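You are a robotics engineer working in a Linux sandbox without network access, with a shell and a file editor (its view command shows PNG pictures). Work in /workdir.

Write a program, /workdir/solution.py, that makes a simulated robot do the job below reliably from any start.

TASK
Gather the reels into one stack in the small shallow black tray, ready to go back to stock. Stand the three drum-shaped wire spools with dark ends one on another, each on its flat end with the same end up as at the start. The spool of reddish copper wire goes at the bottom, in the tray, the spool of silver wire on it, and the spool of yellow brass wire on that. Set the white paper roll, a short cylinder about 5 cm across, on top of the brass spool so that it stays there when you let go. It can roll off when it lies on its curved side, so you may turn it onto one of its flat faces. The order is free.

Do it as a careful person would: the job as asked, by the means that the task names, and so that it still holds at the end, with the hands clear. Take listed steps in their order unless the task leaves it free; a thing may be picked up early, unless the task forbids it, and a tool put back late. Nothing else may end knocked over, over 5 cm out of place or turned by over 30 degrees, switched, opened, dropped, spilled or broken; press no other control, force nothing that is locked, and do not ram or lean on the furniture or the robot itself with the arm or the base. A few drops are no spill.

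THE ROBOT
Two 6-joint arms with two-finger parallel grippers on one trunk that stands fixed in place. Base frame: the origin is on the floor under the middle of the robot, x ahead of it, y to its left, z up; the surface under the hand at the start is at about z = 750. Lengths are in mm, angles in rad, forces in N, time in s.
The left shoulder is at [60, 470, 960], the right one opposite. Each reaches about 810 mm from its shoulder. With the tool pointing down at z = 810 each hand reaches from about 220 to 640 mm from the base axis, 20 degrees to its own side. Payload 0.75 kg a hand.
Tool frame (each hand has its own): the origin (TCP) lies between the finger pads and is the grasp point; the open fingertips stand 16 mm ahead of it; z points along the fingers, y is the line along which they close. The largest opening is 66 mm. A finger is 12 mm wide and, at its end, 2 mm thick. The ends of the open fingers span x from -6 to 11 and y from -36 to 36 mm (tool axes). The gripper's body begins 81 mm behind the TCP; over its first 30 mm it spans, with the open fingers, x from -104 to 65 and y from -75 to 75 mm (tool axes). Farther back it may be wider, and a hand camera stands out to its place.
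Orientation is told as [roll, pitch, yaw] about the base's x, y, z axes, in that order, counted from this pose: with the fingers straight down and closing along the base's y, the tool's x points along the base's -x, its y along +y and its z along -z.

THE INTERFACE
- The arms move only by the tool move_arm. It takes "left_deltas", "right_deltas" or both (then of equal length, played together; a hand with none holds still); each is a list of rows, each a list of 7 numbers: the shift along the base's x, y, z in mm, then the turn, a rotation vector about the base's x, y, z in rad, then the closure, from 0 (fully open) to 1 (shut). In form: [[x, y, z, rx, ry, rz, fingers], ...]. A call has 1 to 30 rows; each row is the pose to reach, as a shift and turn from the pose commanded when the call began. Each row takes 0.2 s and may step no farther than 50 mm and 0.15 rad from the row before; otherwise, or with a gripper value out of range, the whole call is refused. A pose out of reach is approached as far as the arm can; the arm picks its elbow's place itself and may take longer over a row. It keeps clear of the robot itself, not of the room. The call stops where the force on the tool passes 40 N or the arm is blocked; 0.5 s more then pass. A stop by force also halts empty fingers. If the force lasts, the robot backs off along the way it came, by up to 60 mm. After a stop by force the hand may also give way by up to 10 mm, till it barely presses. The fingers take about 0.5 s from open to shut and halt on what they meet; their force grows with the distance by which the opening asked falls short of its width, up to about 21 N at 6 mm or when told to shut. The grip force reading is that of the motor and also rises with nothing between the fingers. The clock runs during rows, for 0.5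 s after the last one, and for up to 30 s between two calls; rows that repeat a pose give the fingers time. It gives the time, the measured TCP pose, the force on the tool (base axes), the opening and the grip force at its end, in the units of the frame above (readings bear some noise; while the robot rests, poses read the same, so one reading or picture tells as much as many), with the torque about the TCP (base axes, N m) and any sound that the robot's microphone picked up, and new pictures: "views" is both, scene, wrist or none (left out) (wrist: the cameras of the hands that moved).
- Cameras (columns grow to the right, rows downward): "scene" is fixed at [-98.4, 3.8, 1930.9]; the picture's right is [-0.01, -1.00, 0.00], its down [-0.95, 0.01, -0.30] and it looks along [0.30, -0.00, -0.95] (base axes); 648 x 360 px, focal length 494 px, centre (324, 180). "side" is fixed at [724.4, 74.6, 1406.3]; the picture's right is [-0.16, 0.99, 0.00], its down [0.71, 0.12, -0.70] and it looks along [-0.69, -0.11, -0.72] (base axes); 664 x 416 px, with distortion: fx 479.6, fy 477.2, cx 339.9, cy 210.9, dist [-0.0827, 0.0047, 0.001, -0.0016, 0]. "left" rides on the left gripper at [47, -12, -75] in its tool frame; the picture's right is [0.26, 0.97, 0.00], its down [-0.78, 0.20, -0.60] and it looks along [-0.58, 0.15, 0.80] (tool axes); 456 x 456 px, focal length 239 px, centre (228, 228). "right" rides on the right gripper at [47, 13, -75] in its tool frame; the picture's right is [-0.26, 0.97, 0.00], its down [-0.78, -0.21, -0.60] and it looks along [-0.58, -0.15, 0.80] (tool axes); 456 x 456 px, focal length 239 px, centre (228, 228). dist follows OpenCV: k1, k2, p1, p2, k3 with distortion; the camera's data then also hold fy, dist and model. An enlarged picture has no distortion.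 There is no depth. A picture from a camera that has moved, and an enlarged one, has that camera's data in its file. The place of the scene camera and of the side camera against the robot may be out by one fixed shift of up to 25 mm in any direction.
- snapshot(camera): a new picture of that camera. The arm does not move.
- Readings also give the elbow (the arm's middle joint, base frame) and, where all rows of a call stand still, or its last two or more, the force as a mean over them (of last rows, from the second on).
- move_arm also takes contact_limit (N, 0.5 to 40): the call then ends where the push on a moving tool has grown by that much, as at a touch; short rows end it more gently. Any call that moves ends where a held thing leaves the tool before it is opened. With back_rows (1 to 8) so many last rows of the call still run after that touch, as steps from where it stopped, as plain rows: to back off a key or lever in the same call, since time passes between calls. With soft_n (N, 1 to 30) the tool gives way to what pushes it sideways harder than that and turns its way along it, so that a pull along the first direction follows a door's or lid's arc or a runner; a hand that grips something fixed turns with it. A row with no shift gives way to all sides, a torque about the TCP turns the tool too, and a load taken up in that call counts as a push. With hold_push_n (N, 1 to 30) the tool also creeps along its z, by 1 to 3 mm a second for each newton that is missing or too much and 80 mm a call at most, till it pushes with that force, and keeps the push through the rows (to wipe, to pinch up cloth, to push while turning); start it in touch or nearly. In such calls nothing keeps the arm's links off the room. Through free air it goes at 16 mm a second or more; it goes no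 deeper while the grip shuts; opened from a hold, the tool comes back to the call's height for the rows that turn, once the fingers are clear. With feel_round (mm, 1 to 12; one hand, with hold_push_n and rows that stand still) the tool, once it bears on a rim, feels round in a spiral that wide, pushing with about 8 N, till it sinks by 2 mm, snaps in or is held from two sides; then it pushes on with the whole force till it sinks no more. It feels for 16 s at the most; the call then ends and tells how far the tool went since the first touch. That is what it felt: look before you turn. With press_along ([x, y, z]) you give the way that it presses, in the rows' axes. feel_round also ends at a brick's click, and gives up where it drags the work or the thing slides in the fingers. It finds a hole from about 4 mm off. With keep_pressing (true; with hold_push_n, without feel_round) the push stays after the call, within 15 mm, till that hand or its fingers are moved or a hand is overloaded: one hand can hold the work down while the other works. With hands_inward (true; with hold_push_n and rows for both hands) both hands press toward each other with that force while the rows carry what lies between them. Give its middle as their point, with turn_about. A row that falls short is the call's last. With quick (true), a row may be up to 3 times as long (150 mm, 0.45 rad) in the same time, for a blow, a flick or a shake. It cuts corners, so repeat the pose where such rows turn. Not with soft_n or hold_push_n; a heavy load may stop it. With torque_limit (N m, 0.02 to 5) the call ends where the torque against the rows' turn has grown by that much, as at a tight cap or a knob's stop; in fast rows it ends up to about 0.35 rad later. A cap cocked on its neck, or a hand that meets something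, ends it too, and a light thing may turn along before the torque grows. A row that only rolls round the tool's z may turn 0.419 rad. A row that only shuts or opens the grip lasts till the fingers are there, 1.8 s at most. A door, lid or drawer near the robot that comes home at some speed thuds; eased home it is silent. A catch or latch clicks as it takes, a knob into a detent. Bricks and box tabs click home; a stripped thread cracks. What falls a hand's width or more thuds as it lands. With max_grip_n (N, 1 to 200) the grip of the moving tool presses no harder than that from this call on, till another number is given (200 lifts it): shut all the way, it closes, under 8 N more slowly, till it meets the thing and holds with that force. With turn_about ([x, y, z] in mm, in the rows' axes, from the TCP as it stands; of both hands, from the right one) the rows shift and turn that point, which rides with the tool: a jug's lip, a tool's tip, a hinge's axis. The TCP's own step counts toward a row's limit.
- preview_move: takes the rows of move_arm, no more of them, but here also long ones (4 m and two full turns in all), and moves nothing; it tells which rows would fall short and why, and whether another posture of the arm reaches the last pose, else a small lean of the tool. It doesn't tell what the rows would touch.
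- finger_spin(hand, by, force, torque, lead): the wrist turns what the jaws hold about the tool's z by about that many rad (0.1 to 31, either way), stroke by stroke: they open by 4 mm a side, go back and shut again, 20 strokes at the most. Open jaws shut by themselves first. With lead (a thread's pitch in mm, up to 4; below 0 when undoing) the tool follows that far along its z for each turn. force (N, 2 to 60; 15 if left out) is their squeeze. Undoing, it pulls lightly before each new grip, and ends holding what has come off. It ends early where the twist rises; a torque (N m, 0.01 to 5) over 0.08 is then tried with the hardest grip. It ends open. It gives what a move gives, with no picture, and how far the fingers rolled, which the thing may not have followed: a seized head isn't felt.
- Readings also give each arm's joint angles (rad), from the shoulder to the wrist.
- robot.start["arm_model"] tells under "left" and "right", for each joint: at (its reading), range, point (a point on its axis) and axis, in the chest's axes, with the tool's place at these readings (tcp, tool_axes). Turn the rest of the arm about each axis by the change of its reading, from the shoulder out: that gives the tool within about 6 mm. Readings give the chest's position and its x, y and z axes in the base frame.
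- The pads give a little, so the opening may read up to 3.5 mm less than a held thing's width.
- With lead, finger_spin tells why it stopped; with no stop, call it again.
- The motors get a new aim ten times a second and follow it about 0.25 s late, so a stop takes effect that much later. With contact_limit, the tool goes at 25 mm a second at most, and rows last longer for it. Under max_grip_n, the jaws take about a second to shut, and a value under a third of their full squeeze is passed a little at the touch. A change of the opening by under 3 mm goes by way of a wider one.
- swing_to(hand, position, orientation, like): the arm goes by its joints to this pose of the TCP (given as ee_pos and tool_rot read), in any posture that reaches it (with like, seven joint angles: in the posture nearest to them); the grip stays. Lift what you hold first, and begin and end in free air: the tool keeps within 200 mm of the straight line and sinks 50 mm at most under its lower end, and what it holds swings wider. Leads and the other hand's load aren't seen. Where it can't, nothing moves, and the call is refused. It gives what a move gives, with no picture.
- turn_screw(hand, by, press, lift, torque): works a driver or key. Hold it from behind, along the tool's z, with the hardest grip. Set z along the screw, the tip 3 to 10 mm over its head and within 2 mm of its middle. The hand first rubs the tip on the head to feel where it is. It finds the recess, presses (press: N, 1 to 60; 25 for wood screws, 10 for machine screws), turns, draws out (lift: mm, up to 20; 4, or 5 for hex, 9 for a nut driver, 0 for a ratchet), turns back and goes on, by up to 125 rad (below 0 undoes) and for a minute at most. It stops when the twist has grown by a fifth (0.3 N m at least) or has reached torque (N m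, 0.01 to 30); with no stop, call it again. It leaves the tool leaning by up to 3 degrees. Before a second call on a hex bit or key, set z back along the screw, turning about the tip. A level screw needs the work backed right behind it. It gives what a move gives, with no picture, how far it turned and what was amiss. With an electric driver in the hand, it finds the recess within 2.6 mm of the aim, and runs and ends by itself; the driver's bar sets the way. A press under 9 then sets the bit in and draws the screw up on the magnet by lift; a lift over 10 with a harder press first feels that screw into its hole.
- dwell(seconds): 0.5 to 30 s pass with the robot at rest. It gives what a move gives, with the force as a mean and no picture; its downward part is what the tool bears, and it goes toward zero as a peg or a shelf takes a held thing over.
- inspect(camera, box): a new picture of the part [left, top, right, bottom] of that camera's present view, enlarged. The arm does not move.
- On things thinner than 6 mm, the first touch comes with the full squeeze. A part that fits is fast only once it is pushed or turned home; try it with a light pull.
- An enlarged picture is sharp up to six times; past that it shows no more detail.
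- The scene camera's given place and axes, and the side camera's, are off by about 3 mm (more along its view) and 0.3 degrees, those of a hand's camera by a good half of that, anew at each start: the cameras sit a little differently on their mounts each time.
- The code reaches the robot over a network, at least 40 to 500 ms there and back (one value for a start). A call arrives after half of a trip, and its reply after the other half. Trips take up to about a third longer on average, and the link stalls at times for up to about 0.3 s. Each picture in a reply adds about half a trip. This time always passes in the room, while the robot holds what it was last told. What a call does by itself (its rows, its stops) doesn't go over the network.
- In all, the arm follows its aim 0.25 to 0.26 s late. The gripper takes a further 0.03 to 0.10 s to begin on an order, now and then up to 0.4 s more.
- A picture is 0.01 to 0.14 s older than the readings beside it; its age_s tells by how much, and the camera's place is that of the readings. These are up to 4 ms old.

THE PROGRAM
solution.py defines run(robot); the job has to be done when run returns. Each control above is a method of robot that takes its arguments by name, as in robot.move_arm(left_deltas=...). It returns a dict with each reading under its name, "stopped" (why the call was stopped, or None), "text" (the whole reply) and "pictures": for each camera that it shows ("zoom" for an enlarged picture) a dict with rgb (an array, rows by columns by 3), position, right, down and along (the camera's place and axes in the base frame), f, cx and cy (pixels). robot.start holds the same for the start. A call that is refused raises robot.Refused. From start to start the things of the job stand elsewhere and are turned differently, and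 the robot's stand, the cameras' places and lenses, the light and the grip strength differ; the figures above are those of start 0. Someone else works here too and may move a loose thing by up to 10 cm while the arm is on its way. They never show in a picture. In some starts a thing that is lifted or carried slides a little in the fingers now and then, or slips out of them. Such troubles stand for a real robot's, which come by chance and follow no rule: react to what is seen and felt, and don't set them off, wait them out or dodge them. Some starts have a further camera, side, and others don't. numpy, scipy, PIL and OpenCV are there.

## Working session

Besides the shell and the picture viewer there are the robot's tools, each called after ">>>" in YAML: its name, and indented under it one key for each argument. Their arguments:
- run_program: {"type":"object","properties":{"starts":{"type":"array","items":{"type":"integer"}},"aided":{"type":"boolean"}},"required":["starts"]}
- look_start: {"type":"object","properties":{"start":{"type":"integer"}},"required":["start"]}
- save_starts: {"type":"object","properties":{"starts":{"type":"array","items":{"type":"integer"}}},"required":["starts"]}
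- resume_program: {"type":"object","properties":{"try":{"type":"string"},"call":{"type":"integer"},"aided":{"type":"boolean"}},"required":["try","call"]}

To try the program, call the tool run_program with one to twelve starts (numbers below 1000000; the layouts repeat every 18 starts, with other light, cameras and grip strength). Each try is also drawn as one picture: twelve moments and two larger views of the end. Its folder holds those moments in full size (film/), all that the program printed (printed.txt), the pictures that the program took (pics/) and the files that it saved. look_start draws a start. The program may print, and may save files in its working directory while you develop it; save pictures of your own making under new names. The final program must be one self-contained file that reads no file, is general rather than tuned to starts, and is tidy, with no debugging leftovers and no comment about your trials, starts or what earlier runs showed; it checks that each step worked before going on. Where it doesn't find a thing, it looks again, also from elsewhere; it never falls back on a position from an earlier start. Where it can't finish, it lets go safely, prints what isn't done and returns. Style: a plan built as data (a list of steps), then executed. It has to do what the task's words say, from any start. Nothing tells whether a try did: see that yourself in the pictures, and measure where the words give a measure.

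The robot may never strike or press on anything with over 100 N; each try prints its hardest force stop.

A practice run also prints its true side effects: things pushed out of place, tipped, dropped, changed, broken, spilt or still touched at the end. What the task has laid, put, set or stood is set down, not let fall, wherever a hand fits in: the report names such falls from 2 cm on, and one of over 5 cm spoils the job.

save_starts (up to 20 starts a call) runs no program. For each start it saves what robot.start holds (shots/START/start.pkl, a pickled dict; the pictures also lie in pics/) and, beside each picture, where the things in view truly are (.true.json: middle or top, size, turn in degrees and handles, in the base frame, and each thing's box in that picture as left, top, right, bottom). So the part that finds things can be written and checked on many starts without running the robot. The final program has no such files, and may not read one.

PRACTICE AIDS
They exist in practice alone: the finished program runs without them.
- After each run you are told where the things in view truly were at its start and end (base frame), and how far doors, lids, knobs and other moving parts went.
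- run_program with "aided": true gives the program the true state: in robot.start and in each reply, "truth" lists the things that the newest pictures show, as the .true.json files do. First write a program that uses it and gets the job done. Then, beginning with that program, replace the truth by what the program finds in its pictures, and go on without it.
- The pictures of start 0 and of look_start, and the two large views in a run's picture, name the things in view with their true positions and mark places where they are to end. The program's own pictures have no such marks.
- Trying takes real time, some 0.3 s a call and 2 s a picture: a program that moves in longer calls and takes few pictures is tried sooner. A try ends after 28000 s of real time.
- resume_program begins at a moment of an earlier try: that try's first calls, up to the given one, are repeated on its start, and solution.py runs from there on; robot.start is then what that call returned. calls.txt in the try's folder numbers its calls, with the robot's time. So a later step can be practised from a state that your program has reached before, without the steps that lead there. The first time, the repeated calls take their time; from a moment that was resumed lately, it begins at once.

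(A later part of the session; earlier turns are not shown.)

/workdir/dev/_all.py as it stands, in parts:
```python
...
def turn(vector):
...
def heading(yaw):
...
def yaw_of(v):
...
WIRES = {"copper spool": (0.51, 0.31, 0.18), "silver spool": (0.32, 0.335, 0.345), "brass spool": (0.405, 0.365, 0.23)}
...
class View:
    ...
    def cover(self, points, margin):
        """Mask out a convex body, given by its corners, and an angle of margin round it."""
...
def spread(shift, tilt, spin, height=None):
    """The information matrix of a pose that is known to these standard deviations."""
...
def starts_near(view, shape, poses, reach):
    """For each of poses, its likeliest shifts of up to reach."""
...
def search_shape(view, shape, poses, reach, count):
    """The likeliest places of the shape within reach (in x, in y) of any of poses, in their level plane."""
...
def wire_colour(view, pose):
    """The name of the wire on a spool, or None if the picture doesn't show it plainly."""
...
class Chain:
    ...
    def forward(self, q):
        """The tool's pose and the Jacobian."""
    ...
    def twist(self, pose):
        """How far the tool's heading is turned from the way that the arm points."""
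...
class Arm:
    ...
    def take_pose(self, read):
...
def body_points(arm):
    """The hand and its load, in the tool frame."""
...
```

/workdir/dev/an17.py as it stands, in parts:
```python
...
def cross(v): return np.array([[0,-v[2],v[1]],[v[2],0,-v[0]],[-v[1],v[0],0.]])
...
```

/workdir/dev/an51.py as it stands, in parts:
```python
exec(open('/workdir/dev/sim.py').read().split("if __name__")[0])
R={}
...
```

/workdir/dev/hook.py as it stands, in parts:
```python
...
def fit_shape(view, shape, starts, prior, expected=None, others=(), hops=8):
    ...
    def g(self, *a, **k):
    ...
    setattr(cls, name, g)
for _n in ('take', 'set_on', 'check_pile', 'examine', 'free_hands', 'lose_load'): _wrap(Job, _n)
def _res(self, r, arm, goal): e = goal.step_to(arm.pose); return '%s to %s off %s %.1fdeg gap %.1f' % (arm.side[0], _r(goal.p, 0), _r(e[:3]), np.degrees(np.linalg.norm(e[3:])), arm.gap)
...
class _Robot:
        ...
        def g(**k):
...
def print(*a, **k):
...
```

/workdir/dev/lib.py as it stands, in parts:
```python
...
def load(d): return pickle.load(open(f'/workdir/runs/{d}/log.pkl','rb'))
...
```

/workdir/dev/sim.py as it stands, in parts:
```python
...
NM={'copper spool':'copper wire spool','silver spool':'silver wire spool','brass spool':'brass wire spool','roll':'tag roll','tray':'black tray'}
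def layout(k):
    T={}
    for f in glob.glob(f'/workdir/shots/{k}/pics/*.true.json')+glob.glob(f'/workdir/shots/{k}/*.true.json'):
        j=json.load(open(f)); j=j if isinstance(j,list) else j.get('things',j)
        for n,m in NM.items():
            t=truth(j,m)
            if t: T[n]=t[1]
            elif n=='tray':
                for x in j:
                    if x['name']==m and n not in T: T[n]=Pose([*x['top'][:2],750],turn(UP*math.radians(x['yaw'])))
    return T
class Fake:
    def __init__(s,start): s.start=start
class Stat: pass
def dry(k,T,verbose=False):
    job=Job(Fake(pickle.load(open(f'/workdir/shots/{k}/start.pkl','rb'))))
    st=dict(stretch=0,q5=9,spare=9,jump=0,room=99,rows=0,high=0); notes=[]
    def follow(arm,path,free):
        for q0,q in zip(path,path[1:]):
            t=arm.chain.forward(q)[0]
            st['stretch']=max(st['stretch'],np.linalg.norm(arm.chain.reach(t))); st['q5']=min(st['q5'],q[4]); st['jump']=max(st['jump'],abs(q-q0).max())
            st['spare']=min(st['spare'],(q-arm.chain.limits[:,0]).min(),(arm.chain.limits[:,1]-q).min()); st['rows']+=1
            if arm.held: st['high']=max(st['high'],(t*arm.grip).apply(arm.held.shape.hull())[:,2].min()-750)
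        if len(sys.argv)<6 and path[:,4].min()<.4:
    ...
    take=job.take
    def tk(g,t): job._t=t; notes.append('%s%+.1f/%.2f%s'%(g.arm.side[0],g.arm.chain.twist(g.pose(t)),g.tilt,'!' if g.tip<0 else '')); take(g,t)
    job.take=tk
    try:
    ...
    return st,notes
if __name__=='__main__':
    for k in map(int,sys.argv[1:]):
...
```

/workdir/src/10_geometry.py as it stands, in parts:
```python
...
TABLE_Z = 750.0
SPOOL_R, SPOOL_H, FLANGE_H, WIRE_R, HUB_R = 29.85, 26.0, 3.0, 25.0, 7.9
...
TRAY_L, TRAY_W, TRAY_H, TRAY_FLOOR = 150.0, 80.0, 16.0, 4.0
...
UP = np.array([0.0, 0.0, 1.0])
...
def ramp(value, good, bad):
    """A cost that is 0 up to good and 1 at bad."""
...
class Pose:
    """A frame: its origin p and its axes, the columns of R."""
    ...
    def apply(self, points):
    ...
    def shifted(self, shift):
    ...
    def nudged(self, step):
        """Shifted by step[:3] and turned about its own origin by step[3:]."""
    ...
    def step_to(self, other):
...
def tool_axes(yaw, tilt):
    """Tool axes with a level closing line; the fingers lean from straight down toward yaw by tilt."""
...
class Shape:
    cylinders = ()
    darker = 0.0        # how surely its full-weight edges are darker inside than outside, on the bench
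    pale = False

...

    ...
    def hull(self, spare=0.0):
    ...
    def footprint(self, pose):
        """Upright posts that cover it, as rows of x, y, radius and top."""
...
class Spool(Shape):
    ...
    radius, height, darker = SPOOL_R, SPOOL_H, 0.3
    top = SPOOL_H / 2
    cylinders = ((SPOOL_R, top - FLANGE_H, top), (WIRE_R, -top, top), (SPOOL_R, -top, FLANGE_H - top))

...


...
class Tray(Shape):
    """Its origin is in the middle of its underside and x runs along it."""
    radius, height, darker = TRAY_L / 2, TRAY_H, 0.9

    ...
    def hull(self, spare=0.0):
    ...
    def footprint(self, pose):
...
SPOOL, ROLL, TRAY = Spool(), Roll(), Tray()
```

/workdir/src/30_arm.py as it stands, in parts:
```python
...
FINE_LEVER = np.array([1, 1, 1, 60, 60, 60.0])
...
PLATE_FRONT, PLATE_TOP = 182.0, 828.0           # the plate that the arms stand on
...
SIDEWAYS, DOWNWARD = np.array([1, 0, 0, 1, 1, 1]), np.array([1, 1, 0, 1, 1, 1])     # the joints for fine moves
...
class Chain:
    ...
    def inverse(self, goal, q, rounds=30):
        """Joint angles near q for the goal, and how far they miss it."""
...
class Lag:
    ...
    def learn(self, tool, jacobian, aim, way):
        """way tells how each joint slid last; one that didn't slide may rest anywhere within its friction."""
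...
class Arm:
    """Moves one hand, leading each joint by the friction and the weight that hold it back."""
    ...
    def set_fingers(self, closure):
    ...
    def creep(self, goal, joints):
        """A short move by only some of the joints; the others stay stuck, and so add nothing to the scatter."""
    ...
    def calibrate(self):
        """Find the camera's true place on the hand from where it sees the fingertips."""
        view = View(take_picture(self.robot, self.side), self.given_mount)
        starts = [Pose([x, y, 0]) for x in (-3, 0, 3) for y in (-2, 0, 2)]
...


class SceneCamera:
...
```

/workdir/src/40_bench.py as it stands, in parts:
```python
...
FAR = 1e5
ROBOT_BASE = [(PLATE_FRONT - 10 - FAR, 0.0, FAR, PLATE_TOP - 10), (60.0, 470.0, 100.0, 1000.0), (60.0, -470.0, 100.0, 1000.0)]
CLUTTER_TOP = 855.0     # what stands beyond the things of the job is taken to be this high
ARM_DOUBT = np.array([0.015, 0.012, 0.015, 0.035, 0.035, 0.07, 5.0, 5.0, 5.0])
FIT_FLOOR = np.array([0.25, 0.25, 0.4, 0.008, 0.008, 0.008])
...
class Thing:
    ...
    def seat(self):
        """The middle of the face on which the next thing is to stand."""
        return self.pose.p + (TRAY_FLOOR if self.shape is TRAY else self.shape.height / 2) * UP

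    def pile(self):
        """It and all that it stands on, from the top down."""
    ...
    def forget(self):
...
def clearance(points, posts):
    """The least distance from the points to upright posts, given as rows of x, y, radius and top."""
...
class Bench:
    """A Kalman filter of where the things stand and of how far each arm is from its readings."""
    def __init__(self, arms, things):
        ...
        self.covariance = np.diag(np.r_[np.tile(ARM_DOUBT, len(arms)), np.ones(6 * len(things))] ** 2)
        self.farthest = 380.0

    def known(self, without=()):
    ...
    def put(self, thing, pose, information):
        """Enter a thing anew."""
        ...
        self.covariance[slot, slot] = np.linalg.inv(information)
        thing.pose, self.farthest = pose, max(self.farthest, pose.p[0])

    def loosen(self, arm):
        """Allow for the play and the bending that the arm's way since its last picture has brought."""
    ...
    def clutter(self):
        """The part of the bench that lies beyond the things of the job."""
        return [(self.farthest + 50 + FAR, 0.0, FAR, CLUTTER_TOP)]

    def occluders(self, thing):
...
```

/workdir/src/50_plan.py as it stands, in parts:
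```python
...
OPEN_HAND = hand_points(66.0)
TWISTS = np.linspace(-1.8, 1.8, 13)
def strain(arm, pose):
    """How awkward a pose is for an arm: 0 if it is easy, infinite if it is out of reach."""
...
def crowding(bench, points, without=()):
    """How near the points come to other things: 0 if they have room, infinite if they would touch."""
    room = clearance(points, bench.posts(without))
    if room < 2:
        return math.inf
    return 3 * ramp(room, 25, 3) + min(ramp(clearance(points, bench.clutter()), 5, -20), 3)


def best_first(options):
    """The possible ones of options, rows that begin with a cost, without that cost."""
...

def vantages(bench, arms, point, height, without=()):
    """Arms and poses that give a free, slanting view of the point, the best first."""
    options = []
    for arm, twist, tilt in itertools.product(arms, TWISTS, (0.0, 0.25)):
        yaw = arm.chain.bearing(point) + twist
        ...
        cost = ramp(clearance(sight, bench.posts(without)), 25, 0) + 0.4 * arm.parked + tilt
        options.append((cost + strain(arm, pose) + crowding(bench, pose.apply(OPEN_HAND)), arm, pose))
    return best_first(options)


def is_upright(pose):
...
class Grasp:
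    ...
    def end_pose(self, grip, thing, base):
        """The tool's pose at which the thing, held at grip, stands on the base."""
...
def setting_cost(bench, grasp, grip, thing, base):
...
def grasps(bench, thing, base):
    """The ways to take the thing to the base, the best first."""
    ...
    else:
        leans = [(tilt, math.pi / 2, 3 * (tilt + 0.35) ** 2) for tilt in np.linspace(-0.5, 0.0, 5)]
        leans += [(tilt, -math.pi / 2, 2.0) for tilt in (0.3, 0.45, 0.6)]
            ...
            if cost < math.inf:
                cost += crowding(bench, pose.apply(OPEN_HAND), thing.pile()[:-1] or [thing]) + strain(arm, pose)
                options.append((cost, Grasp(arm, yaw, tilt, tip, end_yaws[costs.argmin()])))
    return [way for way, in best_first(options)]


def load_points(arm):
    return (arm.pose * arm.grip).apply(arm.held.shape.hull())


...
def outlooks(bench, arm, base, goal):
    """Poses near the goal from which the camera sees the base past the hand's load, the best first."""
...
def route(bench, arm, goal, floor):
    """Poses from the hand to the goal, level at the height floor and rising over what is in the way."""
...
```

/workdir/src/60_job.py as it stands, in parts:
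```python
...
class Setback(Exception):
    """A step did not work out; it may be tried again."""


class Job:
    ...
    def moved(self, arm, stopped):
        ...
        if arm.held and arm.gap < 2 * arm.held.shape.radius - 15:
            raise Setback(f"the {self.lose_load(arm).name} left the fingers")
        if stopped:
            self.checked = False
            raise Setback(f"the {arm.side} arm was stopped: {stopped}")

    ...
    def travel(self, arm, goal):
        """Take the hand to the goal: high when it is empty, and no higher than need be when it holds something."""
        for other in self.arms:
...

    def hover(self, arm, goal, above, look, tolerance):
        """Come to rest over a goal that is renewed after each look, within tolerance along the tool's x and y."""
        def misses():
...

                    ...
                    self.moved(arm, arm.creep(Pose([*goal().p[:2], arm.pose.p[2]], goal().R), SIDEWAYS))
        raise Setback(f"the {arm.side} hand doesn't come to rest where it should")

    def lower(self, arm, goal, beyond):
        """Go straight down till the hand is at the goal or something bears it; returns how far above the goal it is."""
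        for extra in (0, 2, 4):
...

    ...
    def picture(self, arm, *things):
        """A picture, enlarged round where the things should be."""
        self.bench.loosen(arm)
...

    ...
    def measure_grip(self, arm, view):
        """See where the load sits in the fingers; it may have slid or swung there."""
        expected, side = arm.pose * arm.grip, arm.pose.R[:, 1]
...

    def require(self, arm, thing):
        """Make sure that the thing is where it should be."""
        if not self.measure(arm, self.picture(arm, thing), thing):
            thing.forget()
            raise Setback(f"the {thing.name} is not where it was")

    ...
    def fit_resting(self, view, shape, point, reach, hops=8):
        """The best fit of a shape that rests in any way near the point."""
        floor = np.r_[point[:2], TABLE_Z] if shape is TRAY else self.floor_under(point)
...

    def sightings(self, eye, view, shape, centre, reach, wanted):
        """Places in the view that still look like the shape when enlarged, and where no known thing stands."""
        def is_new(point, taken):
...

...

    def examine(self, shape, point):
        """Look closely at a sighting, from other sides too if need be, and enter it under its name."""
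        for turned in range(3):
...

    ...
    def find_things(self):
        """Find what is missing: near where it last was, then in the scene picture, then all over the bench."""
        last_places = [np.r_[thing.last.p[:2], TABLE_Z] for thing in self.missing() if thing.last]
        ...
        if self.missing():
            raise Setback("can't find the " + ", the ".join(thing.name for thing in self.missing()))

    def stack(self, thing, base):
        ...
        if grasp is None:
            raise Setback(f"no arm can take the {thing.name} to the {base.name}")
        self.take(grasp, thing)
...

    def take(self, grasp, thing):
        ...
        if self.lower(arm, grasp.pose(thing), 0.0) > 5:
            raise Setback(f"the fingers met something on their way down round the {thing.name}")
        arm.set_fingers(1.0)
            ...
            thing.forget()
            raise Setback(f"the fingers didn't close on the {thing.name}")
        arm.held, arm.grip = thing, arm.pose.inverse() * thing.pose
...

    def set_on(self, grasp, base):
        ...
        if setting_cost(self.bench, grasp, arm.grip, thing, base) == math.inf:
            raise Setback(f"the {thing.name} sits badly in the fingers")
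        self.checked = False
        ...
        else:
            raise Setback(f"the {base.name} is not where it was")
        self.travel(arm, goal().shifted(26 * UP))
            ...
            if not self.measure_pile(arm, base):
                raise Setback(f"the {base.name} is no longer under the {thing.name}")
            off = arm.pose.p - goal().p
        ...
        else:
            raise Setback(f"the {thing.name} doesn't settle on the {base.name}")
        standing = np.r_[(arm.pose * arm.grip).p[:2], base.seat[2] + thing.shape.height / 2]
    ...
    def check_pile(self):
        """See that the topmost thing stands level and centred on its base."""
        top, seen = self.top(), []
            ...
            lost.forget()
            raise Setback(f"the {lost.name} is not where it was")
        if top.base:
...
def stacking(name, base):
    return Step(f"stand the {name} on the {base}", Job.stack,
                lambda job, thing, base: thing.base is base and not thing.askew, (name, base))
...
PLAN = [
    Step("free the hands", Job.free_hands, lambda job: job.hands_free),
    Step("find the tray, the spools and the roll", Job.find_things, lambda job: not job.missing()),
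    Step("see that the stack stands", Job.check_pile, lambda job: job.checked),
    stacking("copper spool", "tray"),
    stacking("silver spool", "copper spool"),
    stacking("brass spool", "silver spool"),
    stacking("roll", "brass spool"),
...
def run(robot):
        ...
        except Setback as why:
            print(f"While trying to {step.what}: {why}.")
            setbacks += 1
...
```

```bash
cd /workdir; ls runs/010_start28/pics | grep -i scene; head -12 runs/010_start28/calls.txt | cut -c1-150; cat runs/010_start28/pics/$(ls runs/010_start28/pics | grep -i scene.json | sed -n 2p)
```

```text
000_scene.json
000_scene.png
005_scene.json
005_scene.png
1 6.3 s move_arm
2 11.8 s move_arm
3 12.1 s snapshot
4 13.6 s inspect
5 16.1 s inspect
6 16.7 s inspect
7 17.3 s inspect
8 19.6 s inspect
9 20.4 s preview_move
10 23.0 s move_arm
11 23.3 s snapshot
12 23.7 s inspect
{"position": [615.8, -334.4, 2320.8], "right": [0.6194, 0.7851, 0.0], "down": [0.7528, -0.5938, -0.284], "along": [-0.223, 0.1759, -0.9588], "f": 494.5, "cx": 324.0, "cy": 180.0, "age_s": 0.139}
```

```bash
cd /workdir; python3 dev/mont.py view/a.png 2 648 runs/010_start28/pics/005_scene.png runs/010_start28/v004.jpg
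```

```text
(no output)
```

View /workdir/view/a.png

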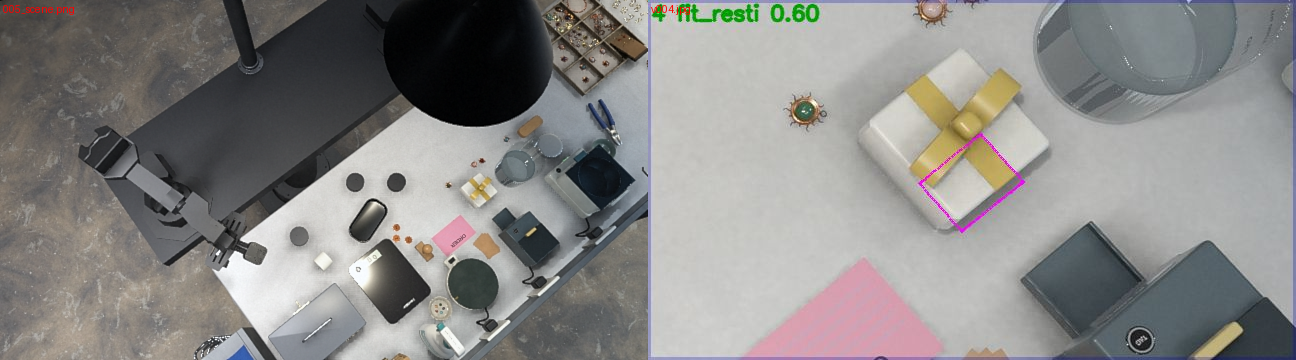

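```bash
cd /workdir; cp -r src src_v3; python3 - <<'E'
import re
def sub(f,a,b,n=1):
    s=open(f).read(); assert s.count(a)>=1,(f,a); assert n==0 or s.count(a)==n,(f,a,s.count(a)); open(f,'w').write(s.replace(a,b))
G,B,P,J='src/10_geometry.py','src/40_bench.py','src/50_plan.py','src/60_job.py'
sub(G,'''    cylinders = ()
    darker = 0.0 ''','''    cylinders = ()
    seat = 0.0          # how high over its origin another thing stands on it
    darker = 0.0 ''')
sub(G,'''    top = SPOOL_H / 2
''','''    top = seat = SPOOL_H / 2
''')
sub(G,'''    radius, height, darker = TRAY_L / 2, TRAY_H, 0.9''','''    radius, height, seat, darker = TRAY_L / 2, TRAY_H, TRAY_FLOOR, 0.9''')
sub(B,'''ROBOT_BASE = [(PLATE_FRONT - 10 - FAR, 0.0, FAR, PLATE_TOP - 10), (60.0, 470.0, 100.0, 1000.0), (60.0, -470.0, 100.0, 1000.0)]
CLUTTER_TOP = 855.0 ''','''ROBOT_BASE = [(PLATE_FRONT - 10 - FAR, 0.0, FAR, PLATE_TOP - 10)] + [(60.0, y, 100.0, 1000.0) for y in (470.0, -470.0)]
CLUTTER_TOP = 905.0 ''')
sub(B,'''self.pose.p + (TRAY_FLOOR if self.shape is TRAY else self.shape.height / 2) * UP''','''self.pose.p + self.shape.seat * UP''')
sub(B,'''        self.farthest = 380.0
''','''        self.places = []    # where things have been seen to rest, so where there is bench
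        self.tried = []     # the tool poses at which things were to be taken
''')
sub(B,'''        thing.pose, self.farthest = pose, max(self.farthest, pose.p[0])
''','''        thing.pose = pose
        self.places.append(pose.p[:2])
''')
sub(B,'''        return [(self.farthest + 50 + FAR, 0.0, FAR, CLUTTER_TOP)]''','''        farthest = max([380.0] + [x for x, _ in self.places])
        return [(farthest + 50 + FAR, 0.0, FAR, CLUTTER_TOP)]''')
sub(P,'''    if room < 2:
        return math.inf
    return 3 * ramp(room, 25, 3) + min(ramp(clearance(points, bench.clutter()), 5, -20), 3)
''','''    if room < 2 or points[:, 2].min() < TABLE_Z + 2:
        return math.inf
    return 3 * ramp(room, 25, 3) + max(0.0, -clearance(points, bench.clutter())) / 30
''')
sub(P,'''        options.append((cost + strain(arm, pose) + crowding(bench, pose.apply(OPEN_HAND)), arm, pose))
''','''        hand = pose.apply(OPEN_HAND)
        if clearance(hand, bench.clutter()) > 0:
            options.append((cost + strain(arm, pose) + crowding(bench, hand), arm, pose))
''')
sub(P,'''        leans = [(tilt, math.pi / 2, 3 * (tilt + 0.35) ** 2) for tilt in np.linspace(-0.5, 0.0, 5)]''',
'''        leans = [(tilt, math.pi / 2, 3 * (tilt + 0.35) ** 2) for tilt in np.linspace(-0.75, 0.0, 7)]''')
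sub(P,'''                cost += crowding(bench, pose.apply(OPEN_HAND), thing.pile()[:-1] or [thing]) + strain(arm, pose)
''','''                cost += crowding(bench, pose.apply(OPEN_HAND), thing.pile()[:-1] or [thing]) + strain(arm, pose)
                cost += sum(np.linalg.norm(pose.step_to(tried) * FINE_LEVER) < 25 for tried in bench.tried)
''')
sub(P,'''def load_points(arm):''','''def free_spots(bench, thing):
    """Some free places amid those where things have stood, the handiest for both arms first."""
    area, posts, options = cv2.convexHull(np.float32(bench.places)), bench.posts(), []
    for x, y in itertools.product(range(200, 500, 15), range(-300, 301, 15)):
        spot = np.array([x, y, TABLE_Z])
        room = clearance(spot[None], posts) - thing.shape.radius
        if room > 20 and cv2.pointPolygonTest(area, (x, y), True) > -5:
            options.append((ramp(room, 60, 20) + (math.hypot(x - 280, y) / 100) ** 2, spot))
    spots = []
    for spot, in best_first(options):
        if all(np.linalg.norm(spot - other) > 40 for other in spots):
            spots.append(spot)
    return [Thing("bench", Shape(), Pose(spot)) for spot in spots[:6]]


def load_points(arm):''')
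E
cat > /tmp/new60.py <<'E'


# --------------------------------------------------------------------- job

SAFE_Z = 895.0      # an empty hand travels at least this high
WORK_AREA = np.array([400.0, 0.0, TABLE_Z]), (215.0, 470.0)
SWEEP = [np.array([x, y, TABLE_Z]) for x, way in ((280, 1), (450, -1)) for y in way * np.array([300, 100, -100, -300])]
SURE_FIT, GOOD_FIT, DIM_FIT = 0.72, 0.64, 0.42  # an outline's support: past doubt, against the bench, against the tray


class Setback(Exception):
    """A step did not work out; it may be tried again."""


class Job:
    def __init__(self, robot):
        self.arms = [Arm(robot, side) for side in ("left", "right")]
        self.scene = SceneCamera(robot)
        shapes = {"tray": TRAY, **dict.fromkeys(WIRES, SPOOL), "roll": ROLL}
        self.things = {name: Thing(name, shape) for name, shape in shapes.items()}
        self.bench = Bench(self.arms, list(self.things.values()))
        self.tray = self.things["tray"]
        self.checked, self.hands_free = True, True

    # ---- moving

    def moved(self, arm, stopped):
        arm.parked = False
        if arm.held and arm.gap < 2 * arm.held.shape.radius - 15:
            raise Setback(f"the {self.lose_load(arm).name} left the fingers")
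        if stopped:
            self.checked = False
            raise Setback(f"the {arm.side} arm was stopped: {stopped}")

    def move(self, arm, *goals, **options):
        self.moved(arm, arm.move(*goals, **options))

    def park(self, but=None):
        """Draw the hands back to their own sides."""
        for arm in self.arms:
            if arm is not but and not arm.parked:
                out = np.sign(arm.chain.shoulder[1])
                goal = Pose([300, 400 * out, 1000], tool_axes(-0.5 * out, 0))
                self.move(arm, *route(self.bench, arm, goal, SAFE_Z))
                arm.parked = True

    def reaches(self, arm, *poses):
        self.park(but=arm)
        return arm.reaches(poses)

    def travel(self, arm, goal):
        """Take the hand to the goal: high when it is empty, and no higher than need be when it holds something."""
        self.park(but=arm)
        floor = min(arm.pose.p[2], goal.p[2]) if arm.held else SAFE_Z
        self.move(arm, *route(self.bench, arm, goal, floor))

    def hover(self, arm, goal, above, look, tolerance):
        """Come to rest over a goal that is renewed after each look, within tolerance along the tool's x and y."""
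        def misses():
            off, side = (goal().p - arm.pose.p), arm.pose.R[:, 1]
            return np.abs([off @ np.cross(side, UP), off @ side]) / tolerance

        for attempt in range(5):
            if arm.pose.p[2] < goal().p[2] + above + 8:
                self.move(arm, goal().shifted((above + 14) * UP), goal().shifted(above * UP), pace=8)
            else:
                self.move(arm, goal().shifted(above * UP), pace=8)
            look()
            off = arm.pose.step_to(goal().shifted(above * UP))
            if np.linalg.norm(off[:2]) < 4 + attempt and np.linalg.norm(off[3:]) < 0.04 + 0.005 * attempt:
                for trim in range(4):
                    if misses().max() < 1 + 0.15 * (attempt + trim):
                        return
                    self.moved(arm, arm.creep(Pose([*goal().p[:2], arm.pose.p[2]], goal().R), SIDEWAYS))
        raise Setback(f"the {arm.side} hand doesn't come to rest where it should")

    def lower(self, arm, goal, beyond):
        """Go straight down till the hand is at the goal or something bears it; returns how far above the goal it is."""
        for extra in (0, 2, 4):
            height = arm.pose.p[2]
            self.moved(arm, arm.creep(goal.shifted(-(beyond + extra) * UP), DOWNWARD))
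            if arm.pose.p[2] < goal.p[2] + 2.5 - beyond / 3 or arm.pose.p[2] > height - 0.5:
                break
        return arm.pose.p[2] - goal.p[2]

    def rise(self, arm, by):
        self.moved(arm, arm.creep(arm.pose.shifted(by * UP), DOWNWARD))

    # ---- seeing

    def watch(self, point, height=130.0, without=(), turned=0):
        """Take a hand's camera to a good view of the point and return that arm; turned asks for another side."""
        poses = []
        for arm, pose in vantages(self.bench, point, height, without):
            if all(np.linalg.norm(pose.p - other.p) > 80 for other in poses):
                if len(poses) < turned:
                    poses.append(pose)
                elif self.reaches(arm, pose):
                    self.travel(arm, pose)
                    arm.calibrate()
                    return arm
        return None

    def picture(self, arm, *things):
        """A picture, enlarged round where the things should be."""
        self.bench.loosen(arm)
        spare = max(8 + 3 * np.sqrt(np.diag(self.bench.doubt(arm, thing))[:2].max()) for thing in things)
        points = [thing.pose.apply(thing.shape.hull(spare)) for thing in things]
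        view = arm.view(np.vstack(points + ([load_points(arm)] if arm.held else [])))
        if arm.held:
            self.measure_grip(arm, view)
            view.cover(load_points(arm), 0.012)
        return view

    def measure(self, arm, view, thing):
        """Whether the thing is about where it should be, or None if too little is in view; learns from the fit."""
        doubt = 4 * (self.bench.doubt(arm, thing) + np.diag(FIT_FLOOR ** 2))
        wide = np.sqrt(np.diag(doubt))
        heights = (0,) if wide[2] < 5 else 0.6 * wide[2] * np.array([-1, 0, 1])
        yaws = (0,) if wide[5] < 0.08 or (thing.shape.cylinders and is_upright(thing.pose)) else (-0.07, 0, 0.07)
        poses = [thing.pose.nudged(np.array([0, 0, z, 0, 0, yaw])) for z in heights for yaw in yaws]
        starts = [thing.pose] + starts_near(view, thing.shape, poses, 4 + 1.5 * wide[:2].max())
        fit = fit_shape(view, thing.shape, starts, np.linalg.inv(doubt), thing.pose, self.bench.occluders(thing))
        if fit.seen < (0.15 if fit.support > GOOD_FIT else 0.25):
            return None
        off = thing.pose.step_to(fit.pose)
        if fit.support < (DIM_FIT if thing.base else GOOD_FIT) or off @ np.linalg.solve(doubt, off) > 14:
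            return False
        self.bench.learn(arm, thing, fit)
        return True

    def measure_pile(self, arm, top):
        """Measure the tray and the top of the pile in it; returns the verdict on each."""
        view = self.picture(arm, *top.pile())
        return {thing: self.measure(arm, view, thing) for thing in dict.fromkeys([self.tray, top])}

    def measure_grip(self, arm, view):
        """See where the load sits in the fingers; it may have slid or swung there."""
        expected, side = arm.pose * arm.grip, arm.pose.R[:, 1]
        axes = np.kron(np.eye(2), arm.pose.R)
        prior = axes @ np.diag(1 / np.array([5, 1.5, 5, 0.04, 0.12, 0.04]) ** 2) @ axes.T
        poses = [expected.nudged(np.r_[-sink * UP, swing * side]) for sink in (0, 5, 10) for swing in (-0.12, 0, 0.12)]
        starts = [expected] + starts_near(view, arm.held.shape, poses, 6)
        fit = fit_shape(view, arm.held.shape, starts, prior, expected)
        if fit.support > DIM_FIT:
            arm.grip = arm.pose.inverse() * fit.pose

    def require(self, arm, thing):
        """Make sure that the thing is where it should be."""
        if not self.measure(arm, self.picture(arm, thing), thing):
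            thing.forget()
            raise Setback(f"the {thing.name} is not where it was")

    def floor_under(self, shape, point):
        """The point on the bench, or on the tray's floor, on which the shape would rest there."""
        tray = shape is not TRAY and self.tray.pose
        inside = tray and (np.abs(tray.inverse().apply(point)[:2]) < (TRAY_L / 2 - 20, TRAY_W / 2 - 20)).all()
        return np.r_[point[:2], TABLE_Z + (TRAY_FLOOR if inside else 0)]

    def fit_resting(self, view, shape, point, reach, hops=8):
        """The best fit of a shape that rests in any way near the point."""
        poses = sum(shape.rests(self.floor_under(shape, point)), [])
        if hops:
            poses += [pose.shifted(z * UP) for pose in poses[:1] if shape.cylinders for z in (-8, 0, 8)]
        return fit_shape(view, shape, starts_near(view, shape, poses, reach), spread(20, 0.06, 0.3, 12), hops=hops)

    def sightings(self, eye, view, shape, centre, reach, wanted):
        """Places in the view that still look like the shape when enlarged, and where no known thing stands."""
        def is_new(pose, fits=()):
            others = [fit.pose for fit in fits] + [thing.pose for thing in self.bench.known()
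                                                   if thing.shape.cylinders and shape.cylinders]
            return all(np.linalg.norm((pose.p - other.p)[:2]) > 35 for other in others)

        guesses = [guess for poses in shape.rests(centre) for guess in search_shape(view, shape, poses, reach, 7)]
        fits = [self.fit_resting(view, shape, guess.p, 8, hops=0) for guess in guesses if is_new(guess)]
        found = []
        for fit in sorted(fits, reverse=True)[:wanted + 5]:
            if sum(sure.support > SURE_FIT for sure in found) < wanted and fit.support > 0.45 and is_new(fit.pose, found):
                fit = self.fit_resting(eye.view(fit.pose.apply(shape.hull(20))), shape, fit.pose.p, 14)
                if fit.support > 0.56 and fit.seen > 0.3 and is_new(fit.pose, found):
                    found.append(fit)
        return [(shape, fit.pose.p) for fit in sorted(found, reverse=True)[:wanted]]

    def examine(self, shape, point):
        """Look closely at a sighting, from other sides too if need be, and enter it under its name."""
        for turned in range(3):
            arm = self.watch(np.r_[point[:2], TABLE_Z + 15], turned=turned)
            if arm is None:
                return
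            self.bench.loosen(arm)
            fit = self.fit_resting(view := arm.view(Pose(point).apply(shape.hull(40))), shape, point, 45)
            name = wire_colour(view, fit.pose) if shape is SPOOL else "tray" if shape is TRAY else "roll"
            if fit.support > GOOD_FIT + 0.04 and fit.seen > 0.6 and name:
                return self.enter(arm, self.things[name], fit)
            if turned and fit.support < 0.55:
                return

    def enter(self, arm, thing, fit):
        """Take a thing to rest where it has been found; what stands in the tray has gone with it."""
        rests = sum(thing.shape.rests(self.floor_under(thing.shape, fit.pose.p)), [])
        riders = self.top().pile()[:-1] if thing is self.tray else []
        thing.forget()
        self.bench.put(thing, min(rests, key=lambda pose: np.abs(pose.R - fit.expected.R).sum()),
                       spread(30, 0.006, 0.3, 0.5))
        self.bench.learn(arm, thing, fit)
        for rider in riders:
            self.bench.put(rider, Pose(np.r_[thing.pose.p[:2], rider.pose.p[2]]), spread(8, 0.02, 0.15, 1.5))

    # ---- handling

    def choose_grasp(self, thing, base):
        for grasp in grasps(self.bench, thing, base)[:12]:
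            if self.reaches(grasp.arm, grasp.pose(thing).shifted(80 * UP), grasp.pose(thing)):
                return grasp
        return None

    def take(self, grasp, thing):
        arm, shape = grasp.arm, thing.shape
        top = max(post[3] for post in shape.footprint(thing.pose))
        above = top + 29 - grasp.pose(thing).p[2]
        self.bench.tried.append(grasp.pose(thing))
        self.travel(arm, grasp.pose(thing).shifted((above + 40) * UP))
        arm.calibrate()
        self.require(arm, thing)
        self.hover(arm, lambda: grasp.pose(thing), above, lambda: self.require(arm, thing),
                   (2.0, 0.3 * (33 - shape.radius)))
        if self.lower(arm, grasp.pose(thing), 0.0) > 5:
            raise Setback(f"the fingers met something on their way down round the {thing.name}")
        arm.set_fingers(1.0)
        thing.forget()
        if not 2 * shape.radius - 12 < arm.gap < 2 * shape.radius + 3:
            raise Setback(f"the fingers didn't close on the {thing.name}")
        arm.held, arm.grip = thing, arm.pose.inverse() * thing.last
        arm.grip.p[1] = 0.0
        self.rise(arm, 25)
        self.measure_grip(arm, arm.view(load_points(arm)))

    def set_on(self, grasp, base):
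        arm, thing = grasp.arm, grasp.arm.held

        def goal():
            return grasp.end_pose(arm.grip, thing, base)

        def look():
            seen = self.measure_pile(arm, base)
            if seen[self.tray] is False and not seen[base]:
                raise Setback(f"the {base.name} is no longer under the {thing.name}")

        if setting_cost(self.bench, grasp, arm.grip, thing, base) == math.inf:
            raise Setback(f"the {thing.name} sits badly in the fingers")
        self.checked = False
        for pose in outlooks(self.bench, arm, base, goal())[:12:4]:
            self.travel(arm, pose)
            if self.measure_pile(arm, base)[base]:
                break
        else:
            raise Setback(f"the {base.name} is not where it was")
        self.travel(arm, goal().shifted(26 * UP))
        for _ in range(3):
            self.hover(arm, goal, 12, look, (1.8, 1.8))
            self.lower(arm, goal(), 3.0)
            look()
            off = arm.pose.p - goal().p
            if np.linalg.norm(off[:2]) < 4.5 and abs(off[2]) < 6:
                break
        else:
            raise Setback(f"the {thing.name} doesn't settle on the {base.name}")
        self.enter_on_pile(arm, base, 4.0)
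        self.let_go(arm)

    def enter_on_pile(self, arm, base, doubt):
        standing = np.r_[(arm.pose * arm.grip).p[:2], base.seat[2] + arm.held.shape.height / 2]
        self.bench.put(arm.held, Pose(standing), spread(doubt, 0.02, 0.15, 1.5))
        arm.held.base = base

    def set_down(self, arm, goals):
        """Set the load on the bench, at the first of the tool poses where nothing turns out to be under it."""
        for goal in goals:
            self.travel(arm, goal.shifted(25 * UP))
            if self.lower(arm, goal, 6.0) < 7:
                break
        arm.held.last = arm.pose * arm.grip
        self.let_go(arm)

    def let_go(self, arm):
        arm.held = None
        arm.set_fingers(0.0)
        self.rise(arm, 28)
        self.move(arm, arm.pose.shifted(28 * UP), pace=14)

    def lose_load(self, arm):
        """A thing that is lost right over the pile is first looked for on top of it."""
        thing, top = arm.held, self.top()
        thing.last = arm.pose * arm.grip
        if top.base and np.linalg.norm((thing.last.p - top.seat)[:2]) < 25:
            self.enter_on_pile(arm, top, 8.0)
        arm.held, self.checked = None, False
        return thing

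    def hand_over(self, thing, base):
        """Stand the thing at a free place from which an arm can take it to the base."""
        for spot in free_spots(self.bench, thing):
            standing = Thing(thing.name, thing.shape, Pose(spot.seat + thing.shape.height / 2 * UP))
            grasp = grasps(self.bench, standing, base) and self.choose_grasp(thing, spot)
            if grasp:
                self.take(grasp, thing)
                return self.set_down(grasp.arm, [grasp.end_pose(grasp.arm.grip, thing, spot),
                                                 thing.last * grasp.arm.grip.inverse()])
        raise Setback(f"no arm can take the {thing.name} to the {base.name}")

    # ---- steps

    def missing(self):
        return [thing for thing in self.things.values() if thing.pose is None]

    def top(self):
        return max(self.things.values(), key=lambda thing: len(thing.pile()))

    def free_hands(self):
        """After a setback: set down what a hand holds, where it took it if it can, and lift the hands."""
        for arm in self.arms:
            if arm.held:
                goal = arm.held.last * arm.grip.inverse()
                others = [goal.shifted((spot.seat - arm.held.last.p) * (1, 1, 0))
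                          for spot in free_spots(self.bench, arm.held)]
                self.set_down(arm, [goal] + [other for other in others if strain(arm, other) < math.inf])
            elif arm.closure or arm.pose.p[2] < SAFE_Z - 10:
                self.let_go(arm)
        self.hands_free = True

    def find_things(self):
        """Find what is missing: near where it last was, then in the scene picture, then all over the bench."""
        last_places = [np.r_[thing.last.p[:2], TABLE_Z] for thing in self.missing() if thing.last]
        for place in last_places + [None] + SWEEP:
            shapes = [thing.shape for thing in self.missing()]
            if not shapes:
                return
            if place is None:
                self.park()
                eye, (centre, reach) = self.scene, WORK_AREA
            else:
                eye, centre, reach = self.watch(place, 230.0), place, (125.0, 125.0)
            if eye:
                view = eye.view()
                seen = [sighting for shape in dict.fromkeys(shapes)
                        for sighting in self.sightings(eye, view, shape, centre, reach, shapes.count(shape))]
                for shape, point in sorted(seen, key=lambda sighting: sighting[1][1]):
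                    self.examine(shape, point)
        if self.missing():
            raise Setback("can't find the " + ", the ".join(thing.name for thing in self.missing()))

    def check_pile(self):
        """See that the topmost thing stands level and centred on its base."""
        top, tray_seen = self.top(), False
        for turned in range(3):
            arm = self.watch(top.seat - 10 * UP, without=top.pile(), turned=turned)
            seen = self.measure_pile(arm, top) if arm else {}
            tray_seen = tray_seen or seen.get(self.tray)
            if seen.get(top):
                break
        else:
            lost = top if tray_seen else self.tray
            lost.forget()
            raise Setback(f"the {lost.name} is not where it was")
        if top.base:
            along, across, _ = top.base.pose.inverse().apply(top.pose.p)
            top.askew = math.hypot(along / (4 if top.base is self.tray else 1), across) > 8
        self.checked = True

    def stack(self, thing, base):
        grasp = self.choose_grasp(thing, base)
        if grasp:
            self.take(grasp, thing)
            self.set_on(grasp, base)
        else:
            self.hand_over(thing, base)


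# -------------------------------------------------------------------- plan

@dataclass
class Step:
    what: str
    action: object
    done: object
    names: tuple = ()

    def things(self, job):
        return [job.things[name] for name in self.names]


def stacking(name, base):
    return Step(f"stand the {name} on the {base}", Job.stack,
                lambda job, thing, base: thing.base is base and not thing.askew, (name, base))


FREE_HANDS = Step("free the hands", Job.free_hands, lambda job: job.hands_free)
CLEAR_HANDS = Step("draw the hands clear", Job.park, lambda job: all(arm.parked for arm in job.arms))

# The first step that isn't done is taken next, so the first three come round again whenever they are needed.
PLAN = [
    FREE_HANDS,
    Step("find the tray, the spools and the roll", Job.find_things, lambda job: not job.missing()),
    Step("see that the stack stands", Job.check_pile, lambda job: job.checked),
    stacking("copper spool", "tray"),
    stacking("silver spool", "copper spool"),
    stacking("brass spool", "silver spool"),
    stacking("roll", "brass spool"),
    CLEAR_HANDS,
]
WIND_UP = [FREE_HANDS, CLEAR_HANDS]


def left_to_do(job, plan):
    return [step for step in plan if not step.done(job, *step.things(job))]


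def execute(robot, job, plan, setbacks, steps=60):
    """Take steps till the plan is done, or till it has had so many setbacks or steps."""
    while left_to_do(job, plan) and setbacks and steps:
        step, steps = left_to_do(job, plan)[0], steps - 1
        try:
            step.action(job, *step.things(job))
        except (Setback, robot.Refused) as why:
            print(f"While trying to {step.what}: {why}.")
            setbacks, job.hands_free = setbacks - 1, False


def run(robot):
    job = Job(robot)
    execute(robot, job, PLAN, setbacks=10)
    execute(robot, job, WIND_UP, setbacks=3)
    undone = [step.what for step in left_to_do(job, PLAN)]
    print(f"Not done: {'; '.join(undone)}." if undone else "The stack stands in the tray.")
E
cp /tmp/new60.py src/60_job.py; python3 - <<'E'
def sub(f,a,b,n=1):
    s=open(f).read(); assert s.count(a)==n,(f,a,s.count(a)); open(f,'w').write(s.replace(a,b))
sub('/workdir/src/50_plan.py','def vantages(bench, arms, point, height, without=()):','def vantages(bench, point, height, without=()):')
sub('/workdir/src/50_plan.py','itertools.product(arms, TWISTS, (0.0, 0.25))','itertools.product(bench.arms, TWISTS, (0.0, 0.25))')
sub('/workdir/src/30_arm.py','''        """Find the camera's true place on the hand from where it sees the fingertips."""
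''','''        """Find the camera's true place on the hand from where it sees the fingertips, unless that is settled."""
        if self.mount_support > 0.85:
            return
''')
sub('/workdir/dev/hook.py',"'free_hands', 'lose_load')","'free_hands', 'lose_load', 'hand_over', 'set_down')")
E
dev/mk.sh dev/hook.py
```

```text
1571 solution.py
```

```bash
cd /workdir; cat > dev/sim2.py <<'E'
# geometry-only dry run with true clutter boxes and random displacements:  sim2.py SEED LAYOUTS...  (SEED 0: no displacement)
exec(open('/workdir/dev/sim.py').read().split("class Stat")[0])
def raw(k):
    S={}
    for f in glob.glob(f'/workdir/shots/{k}/pics/*.true.json'):
        j=json.load(open(f)); j=j if isinstance(j,list) else j.get('things',j)
        for x in j:
            if 'centre' in x and len(x.get('size',[]))==3 and x['name'] not in NM.values(): S[x['name']]=x
    return S
ALL=[raw(k) for k in range(18)]; REF='malachite wrapped pendant'
def boxes(k):
    S=dict(ALL[k])
    for o in ALL:
        d=np.array(S[REF]['centre'])-o[REF]['centre']
        for n,x in o.items():
            if n not in S and 'coin' not in n: S[n]=dict(x,centre=np.array(x['centre'])+d)
    return [(n,Pose(x['centre'],turn(UP*math.radians(x.get('yaw',0)))).inverse(),np.array(x['size'])/2) for n,x in S.items() if x['centre'][2]>745 and x['centre'][0]<800 and abs(x['centre'][1])<800]
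def room(pts,B): return min((np.linalg.norm(np.maximum(np.abs(P.apply(pts))-h,0),axis=1).min(),n) for n,P,h in B)
def dry(k,T):
    job=Job(Fake(pickle.load(open(f'/workdir/shots/{k}/start.pkl','rb')))); B=boxes(k)
    st=dict(stretch=0,q5=9,spare=9,rows=0,high=0); notes=[]; near=[(999,'')]
    def follow(arm,path,free):
        for q in path[1:]:
            t=arm.chain.forward(q)[0]
            st['stretch']=max(st['stretch'],np.linalg.norm(arm.chain.reach(t))); st['q5']=min(st['q5'],q[4])
            st['spare']=min(st['spare'],(q-arm.chain.limits[:,0]).min(),(arm.chain.limits[:,1]-q).min()); st['rows']+=1
            near.append(room(t.apply(body_points(arm)),B)+(arm.held.name[:3] if arm.held else '',))
            if arm.held: st['high']=max(st['high'],(t*arm.grip).apply(arm.held.shape.hull())[:,2].min()-750)
        arm.q=path[-1]; arm.take_pose(arm.chain.forward(arm.q)[0])
    Arm.follow=follow; Arm.reaches=lambda s,p:True; Arm.calibrate=lambda s:None
    def fingers(s,c): s.closure=c; s.gap=2*job._t.shape.radius-3 if c else 66
    Arm.set_fingers=fingers; Arm.view=lambda s,p=None:None
    job.measure_grip=lambda *a:None; job.require=lambda *a:None; job.measure_pile=lambda a,t:{job.tray:True,t:True}
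    lower=job.lower
    def lw(arm,goal,beyond): lower(arm,goal,0.0); return 0.0
    job.lower=lw
    for n,p in T.items():
        if not job.watch(np.r_[p.p[:2],765]): notes.append('NOVIEW '+n)
        job.bench.put(job.things[n],p,spread(1,.01,.01))
    take=job.take
    def tk(g,t): job._t=t; notes.append('%s%+.1f/%.2f%s'%(g.arm.side[0],g.arm.chain.twist(g.pose(t)),g.tilt,'!' if g.tip<0 else '')); take(g,t)
    job.take=tk
    try:
        for s in PLAN[3:7]:
            for _ in range(3):
                if s.done(job,*s.things(job)): break
                job.stack(*s.things(job))
                for t in job.missing(): notes.append('RELAY(%.0f,%.0f)'%tuple(t.last.p[:2])); job.bench.put(t,Pose(np.r_[t.last.p[:2],750+t.shape.height/2]),spread(1,.01,.01))
            job.check_pile()
        job.park()
    except Setback as e: notes.append('FAIL '+str(e))
    return st,notes,min(near)
if __name__=='__main__':
    seed=int(sys.argv[1])
    for k in map(int,sys.argv[2:]):
        T=layout(k); what=''
        if seed:
            rng=np.random.default_rng(seed*100+k); B=boxes(k)
            while True:
                n=rng.choice(list(T),p=[.15,.15,.3,.3,.1]); p=T[n].nudged(np.r_[rng.uniform(80,100)*heading(rng.uniform(0,7)),0,0,0])
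                sh=TRAY if n=='tray' else ROLL if n=='roll' else SPOOL; pts=p.apply(sh.hull())
                others=[q for m,o in T.items() if m!=n for q in (TRAY if m=='tray' else ROLL if m=='roll' else SPOOL).footprint(o)]
                pts[:,2]=755
                if pts[:,0].min()>188 and clearance(pts,others)>15 and room(pts,B)[0]>15 and np.linalg.norm((p.p-T['tray'].p)[:2])>50: break
            T[n]=p; what='%s->(%.0f,%.0f)'%(n[:3],*p.p[:2])
        st,n,near=dry(k,T); print(k,what,' '.join('%s %.2f'%(a,b) if b<10 else '%s %.0f'%(a,b) for a,b in st.items()),*n,'| %.0f %s %s'%(near[0],near[1][:9],near[2]),flush=True)
E
(OMP_NUM_THREADS=1 python3 dev/sim2.py 0 0 1 2 3 4 5 6 7 8 > /tmp/a.txt 2>&1 & OMP_NUM_THREADS=1 python3 dev/sim2.py 0 9 10 11 12 13 14 15 16 17 > /tmp/b.txt 2>&1; wait); cat /tmp/a.txt /tmp/b.txt
```

```text
0  stretch 545 q5 0.57 spare 0.36 rows 577 high 160 r+0.0/0.30 r+1.5/0.30 l+0.9/0.45 r-0.5/-0.25 | 33 cash box 
1  stretch 545 q5 0.54 spare 0.38 rows 611 high 160 r+1.8/0.30 r-0.3/0.15 l+1.2/0.45 r-1.4/-0.25 | 36 cash box 
2  stretch 573 q5 0.50 spare 0.33 rows 577 high 112 l-1.5/0.30 l-0.3/0.45 l+1.2/0.45 r-2.4/-0.25 | 33 cash box 
3  stretch 565 q5 0.52 spare 0.22 rows 607 high 121 r+0.6/0.45 r+1.8/0.45 l+0.9/0.60 r-0.2/-0.25 | 47 cash box 
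4  stretch 563 q5 0.35 spare 0.18 rows 551 high 137 l+0.9/0.60 l+0.3/0.45 l+0.9/0.60 r-1.3/0.30! | 40 bench sca cop
5  stretch 545 q5 0.51 spare 0.27 rows 457 high 112 r-0.3/0.30 r-0.3/0.15 r-0.3/0.60 r+1.5/0.00 | 10 cash box 
6  stretch 560 q5 0.59 spare 0.35 rows 546 high 112 l-1.5/0.45 l-0.3/0.30 l+0.9/0.30 r-2.6/-0.38 | 9 cash box 
7  stretch 551 q5 0.35 spare 0.08 rows 601 high 112 l+0.6/-0.15 r+1.5/0.60 l-0.6/0.00 r-3.0/-0.50 | 14 bench sca 
8  stretch 545 q5 0.46 spare 0.14 rows 649 high 145 l-1.5/0.30 r+1.5/0.45 l+0.6/0.30 r+2.7/-0.75 | 68 bench sca 
9  stretch 545 q5 0.55 spare 0.34 rows 635 high 160 l+0.6/-0.30 r+1.8/0.45 l+0.6/0.15 r-1.4/-0.38 | 77 bench sca 
10  stretch 545 q5 0.46 spare 0.35 rows 513 high 118 r-0.6/0.45 r-1.2/0.45 l+0.9/0.60 r+1.1/-0.25 | 16 cash box 
11  stretch 550 q5 0.42 spare 0.27 rows 566 high 122 l+0.9/0.45 r-0.9/0.60 l+0.9/0.45 r+0.1/0.00 | 11 cash box 
12  stretch 555 q5 0.53 spare 0.32 rows 512 high 157 r-0.6/0.45 r-0.9/0.30 l+0.9/0.60 r+1.3/0.00 | 56 bench sca 
13  stretch 547 q5 0.53 spare 0.35 rows 546 high 112 l+0.9/0.60 r-0.9/0.30 l+0.9/0.60 r-0.5/-0.25 | 70 cash box 
14  stretch 545 q5 0.54 spare 0.36 rows 591 high 112 r-0.3/0.45 r-0.9/-0.15 l+0.9/0.60 r+0.9/-0.38 | 64 bench sca cop
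15  stretch 545 q5 0.41 spare 0.34 rows 589 high 137 l+0.9/0.45 r-0.9/0.60 l+1.2/0.45 r+1.3/-0.50 | 36 cash box 
16  stretch 540 q5 0.54 spare 0.37 rows 608 high 160 r+1.5/0.30 r+1.8/0.15 l+0.9/0.45 r-2.4/-0.75 | 54 cash box 
17  stretch 547 q5 0.49 spare 0.37 rows 601 high 160 l-1.5/0.15 r+1.5/0.45 l+0.6/0.15 r-0.6/-0.38 | 54 bench sca 
```

```bash
cd /workdir; cat > dev/an52.py <<'E'
exec(open('/workdir/dev/sim2.py').read().split("def dry")[0])
for k in (6,):
    print({n:p.p[:2] for n,p in layout(k).items()})
    for n,P,h in boxes(k):
        c=P.inverse().p
        if c[0]-h[:2].max()<640: print('%-30s'%n,c.round(),(2*h).round(),round(math.degrees(yaw_of(P.inverse().R[:,0]))),'top',c[2]+h[2])
E
python3 dev/an52.py; cat shots/*/pics/*.true.json | grep -o '"name": "cash[^}]*' | sort | uniq | head -8 | cut -c1-200
```

```text
{'copper spool': array([306., 214.]), 'silver spool': array([285., -37.]), 'brass spool': array([406., 237.]), 'roll': array([ 473., -113.]), 'tray': array([425.,  24.])}
box lid                        [595. 365. 797.] [84. 84. 52.] -90 top 823.0
malachite wrapped pendant      [520. 315. 754.] [27. 27.  7.] -90 top 757.5
rose quartz wrapped pendant    [520. 430. 754.] [28. 27.  7.] -90 top 757.5
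gift box                       [595. 365. 773.] [76. 76. 47.] -90 top 796.5
water jug                      [610. 515. 822.] [173. 120. 145.] 110 top 894.5
garnet wrapped pendant         [526. 459. 754.] [27. 28.  7.] -90 top 757.5
turquoise wrapped pendant      [522. 578. 754.] [27. 28.  7.] -90 top 757.5
order card                     [655. 215. 751.] [127.  76.   2.] -90 top 752.0
bench scale                    [635. -40. 759.] [170. 220.  18.] -90 top 768.0
rubber stamp                   [635. 105. 789.] [62. 32. 78.] 0 top 828.0
cash box                       [ 608. -305.  777.] [250. 159.  55.] -90 top 804.5
"name": "cash box key", "centre": [491.0, -359.0, 796.0], "handles": [[466.0, -355.0, 789.0]], "moves": "turns", "axis": [1.0, 0.0, 0.0], "pivot": [488.0, -355.0, 789.0], "now": 0.0, "shut_open": [0.0
"name": "cash box key", "centre": [491.0, -359.0, 796.0], "handles": [[466.0, -355.0, 789.0]], "moves": "turns", "axis": [1.0, 0.0, 0.0], "pivot": [488.0, -355.0, 789.0], "now": 0.0, "shut_open": [0.0
"name": "cash box key", "centre": [491.0, -359.0, 796.0], "handles": [[466.0, -355.0, 789.0]], "moves": "turns", "axis": [1.0, 0.0, 0.0], "pivot": [488.0, -355.0, 789.0], "now": 0.0, "shut_open": [0.0
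"name": "cash box key", "centre": [491.0, -359.0, 796.0], "handles": [[466.0, -355.0, 789.0]], "moves": "turns", "axis": [1.0, 0.0, 0.0], "pivot": [488.0, -355.0, 789.0], "now": 0.0, "shut_open": [0.0
"name": "cash box key", "centre": [491.0, -359.0, 796.0], "handles": [[466.0, -355.0, 789.0]], "moves": "turns", "axis": [1.0, 0.0, 0.0], "pivot": [488.0, -355.0, 789.0], "now": 0.0, "shut_open": [0.0
"name": "cash box key", "centre": [491.0, -359.0, 796.0], "handles": [[466.0, -355.0, 789.0]], "moves": "turns", "axis": [1.0, 0.0, 0.0], "pivot": [488.0, -355.0, 789.0], "now": 0.0, "shut_open": [0.0
"name": "cash box key", "centre": [541.0, -359.0, 796.0], "handles": [[516.0, -355.0, 789.0]], "moves": "turns", "axis": [1.0, 0.0, 0.0], "pivot": [538.0, -355.0, 789.0], "now": 0.0, "shut_open": [0.0
"name": "cash box key", "centre": [541.0, -359.0, 796.0], "handles": [[516.0, -355.0, 789.0]], "moves": "turns", "axis": [1.0, 0.0, 0.0], "pivot": [538.0, -355.0, 789.0], "now": 0.0, "shut_open": [0.0
```

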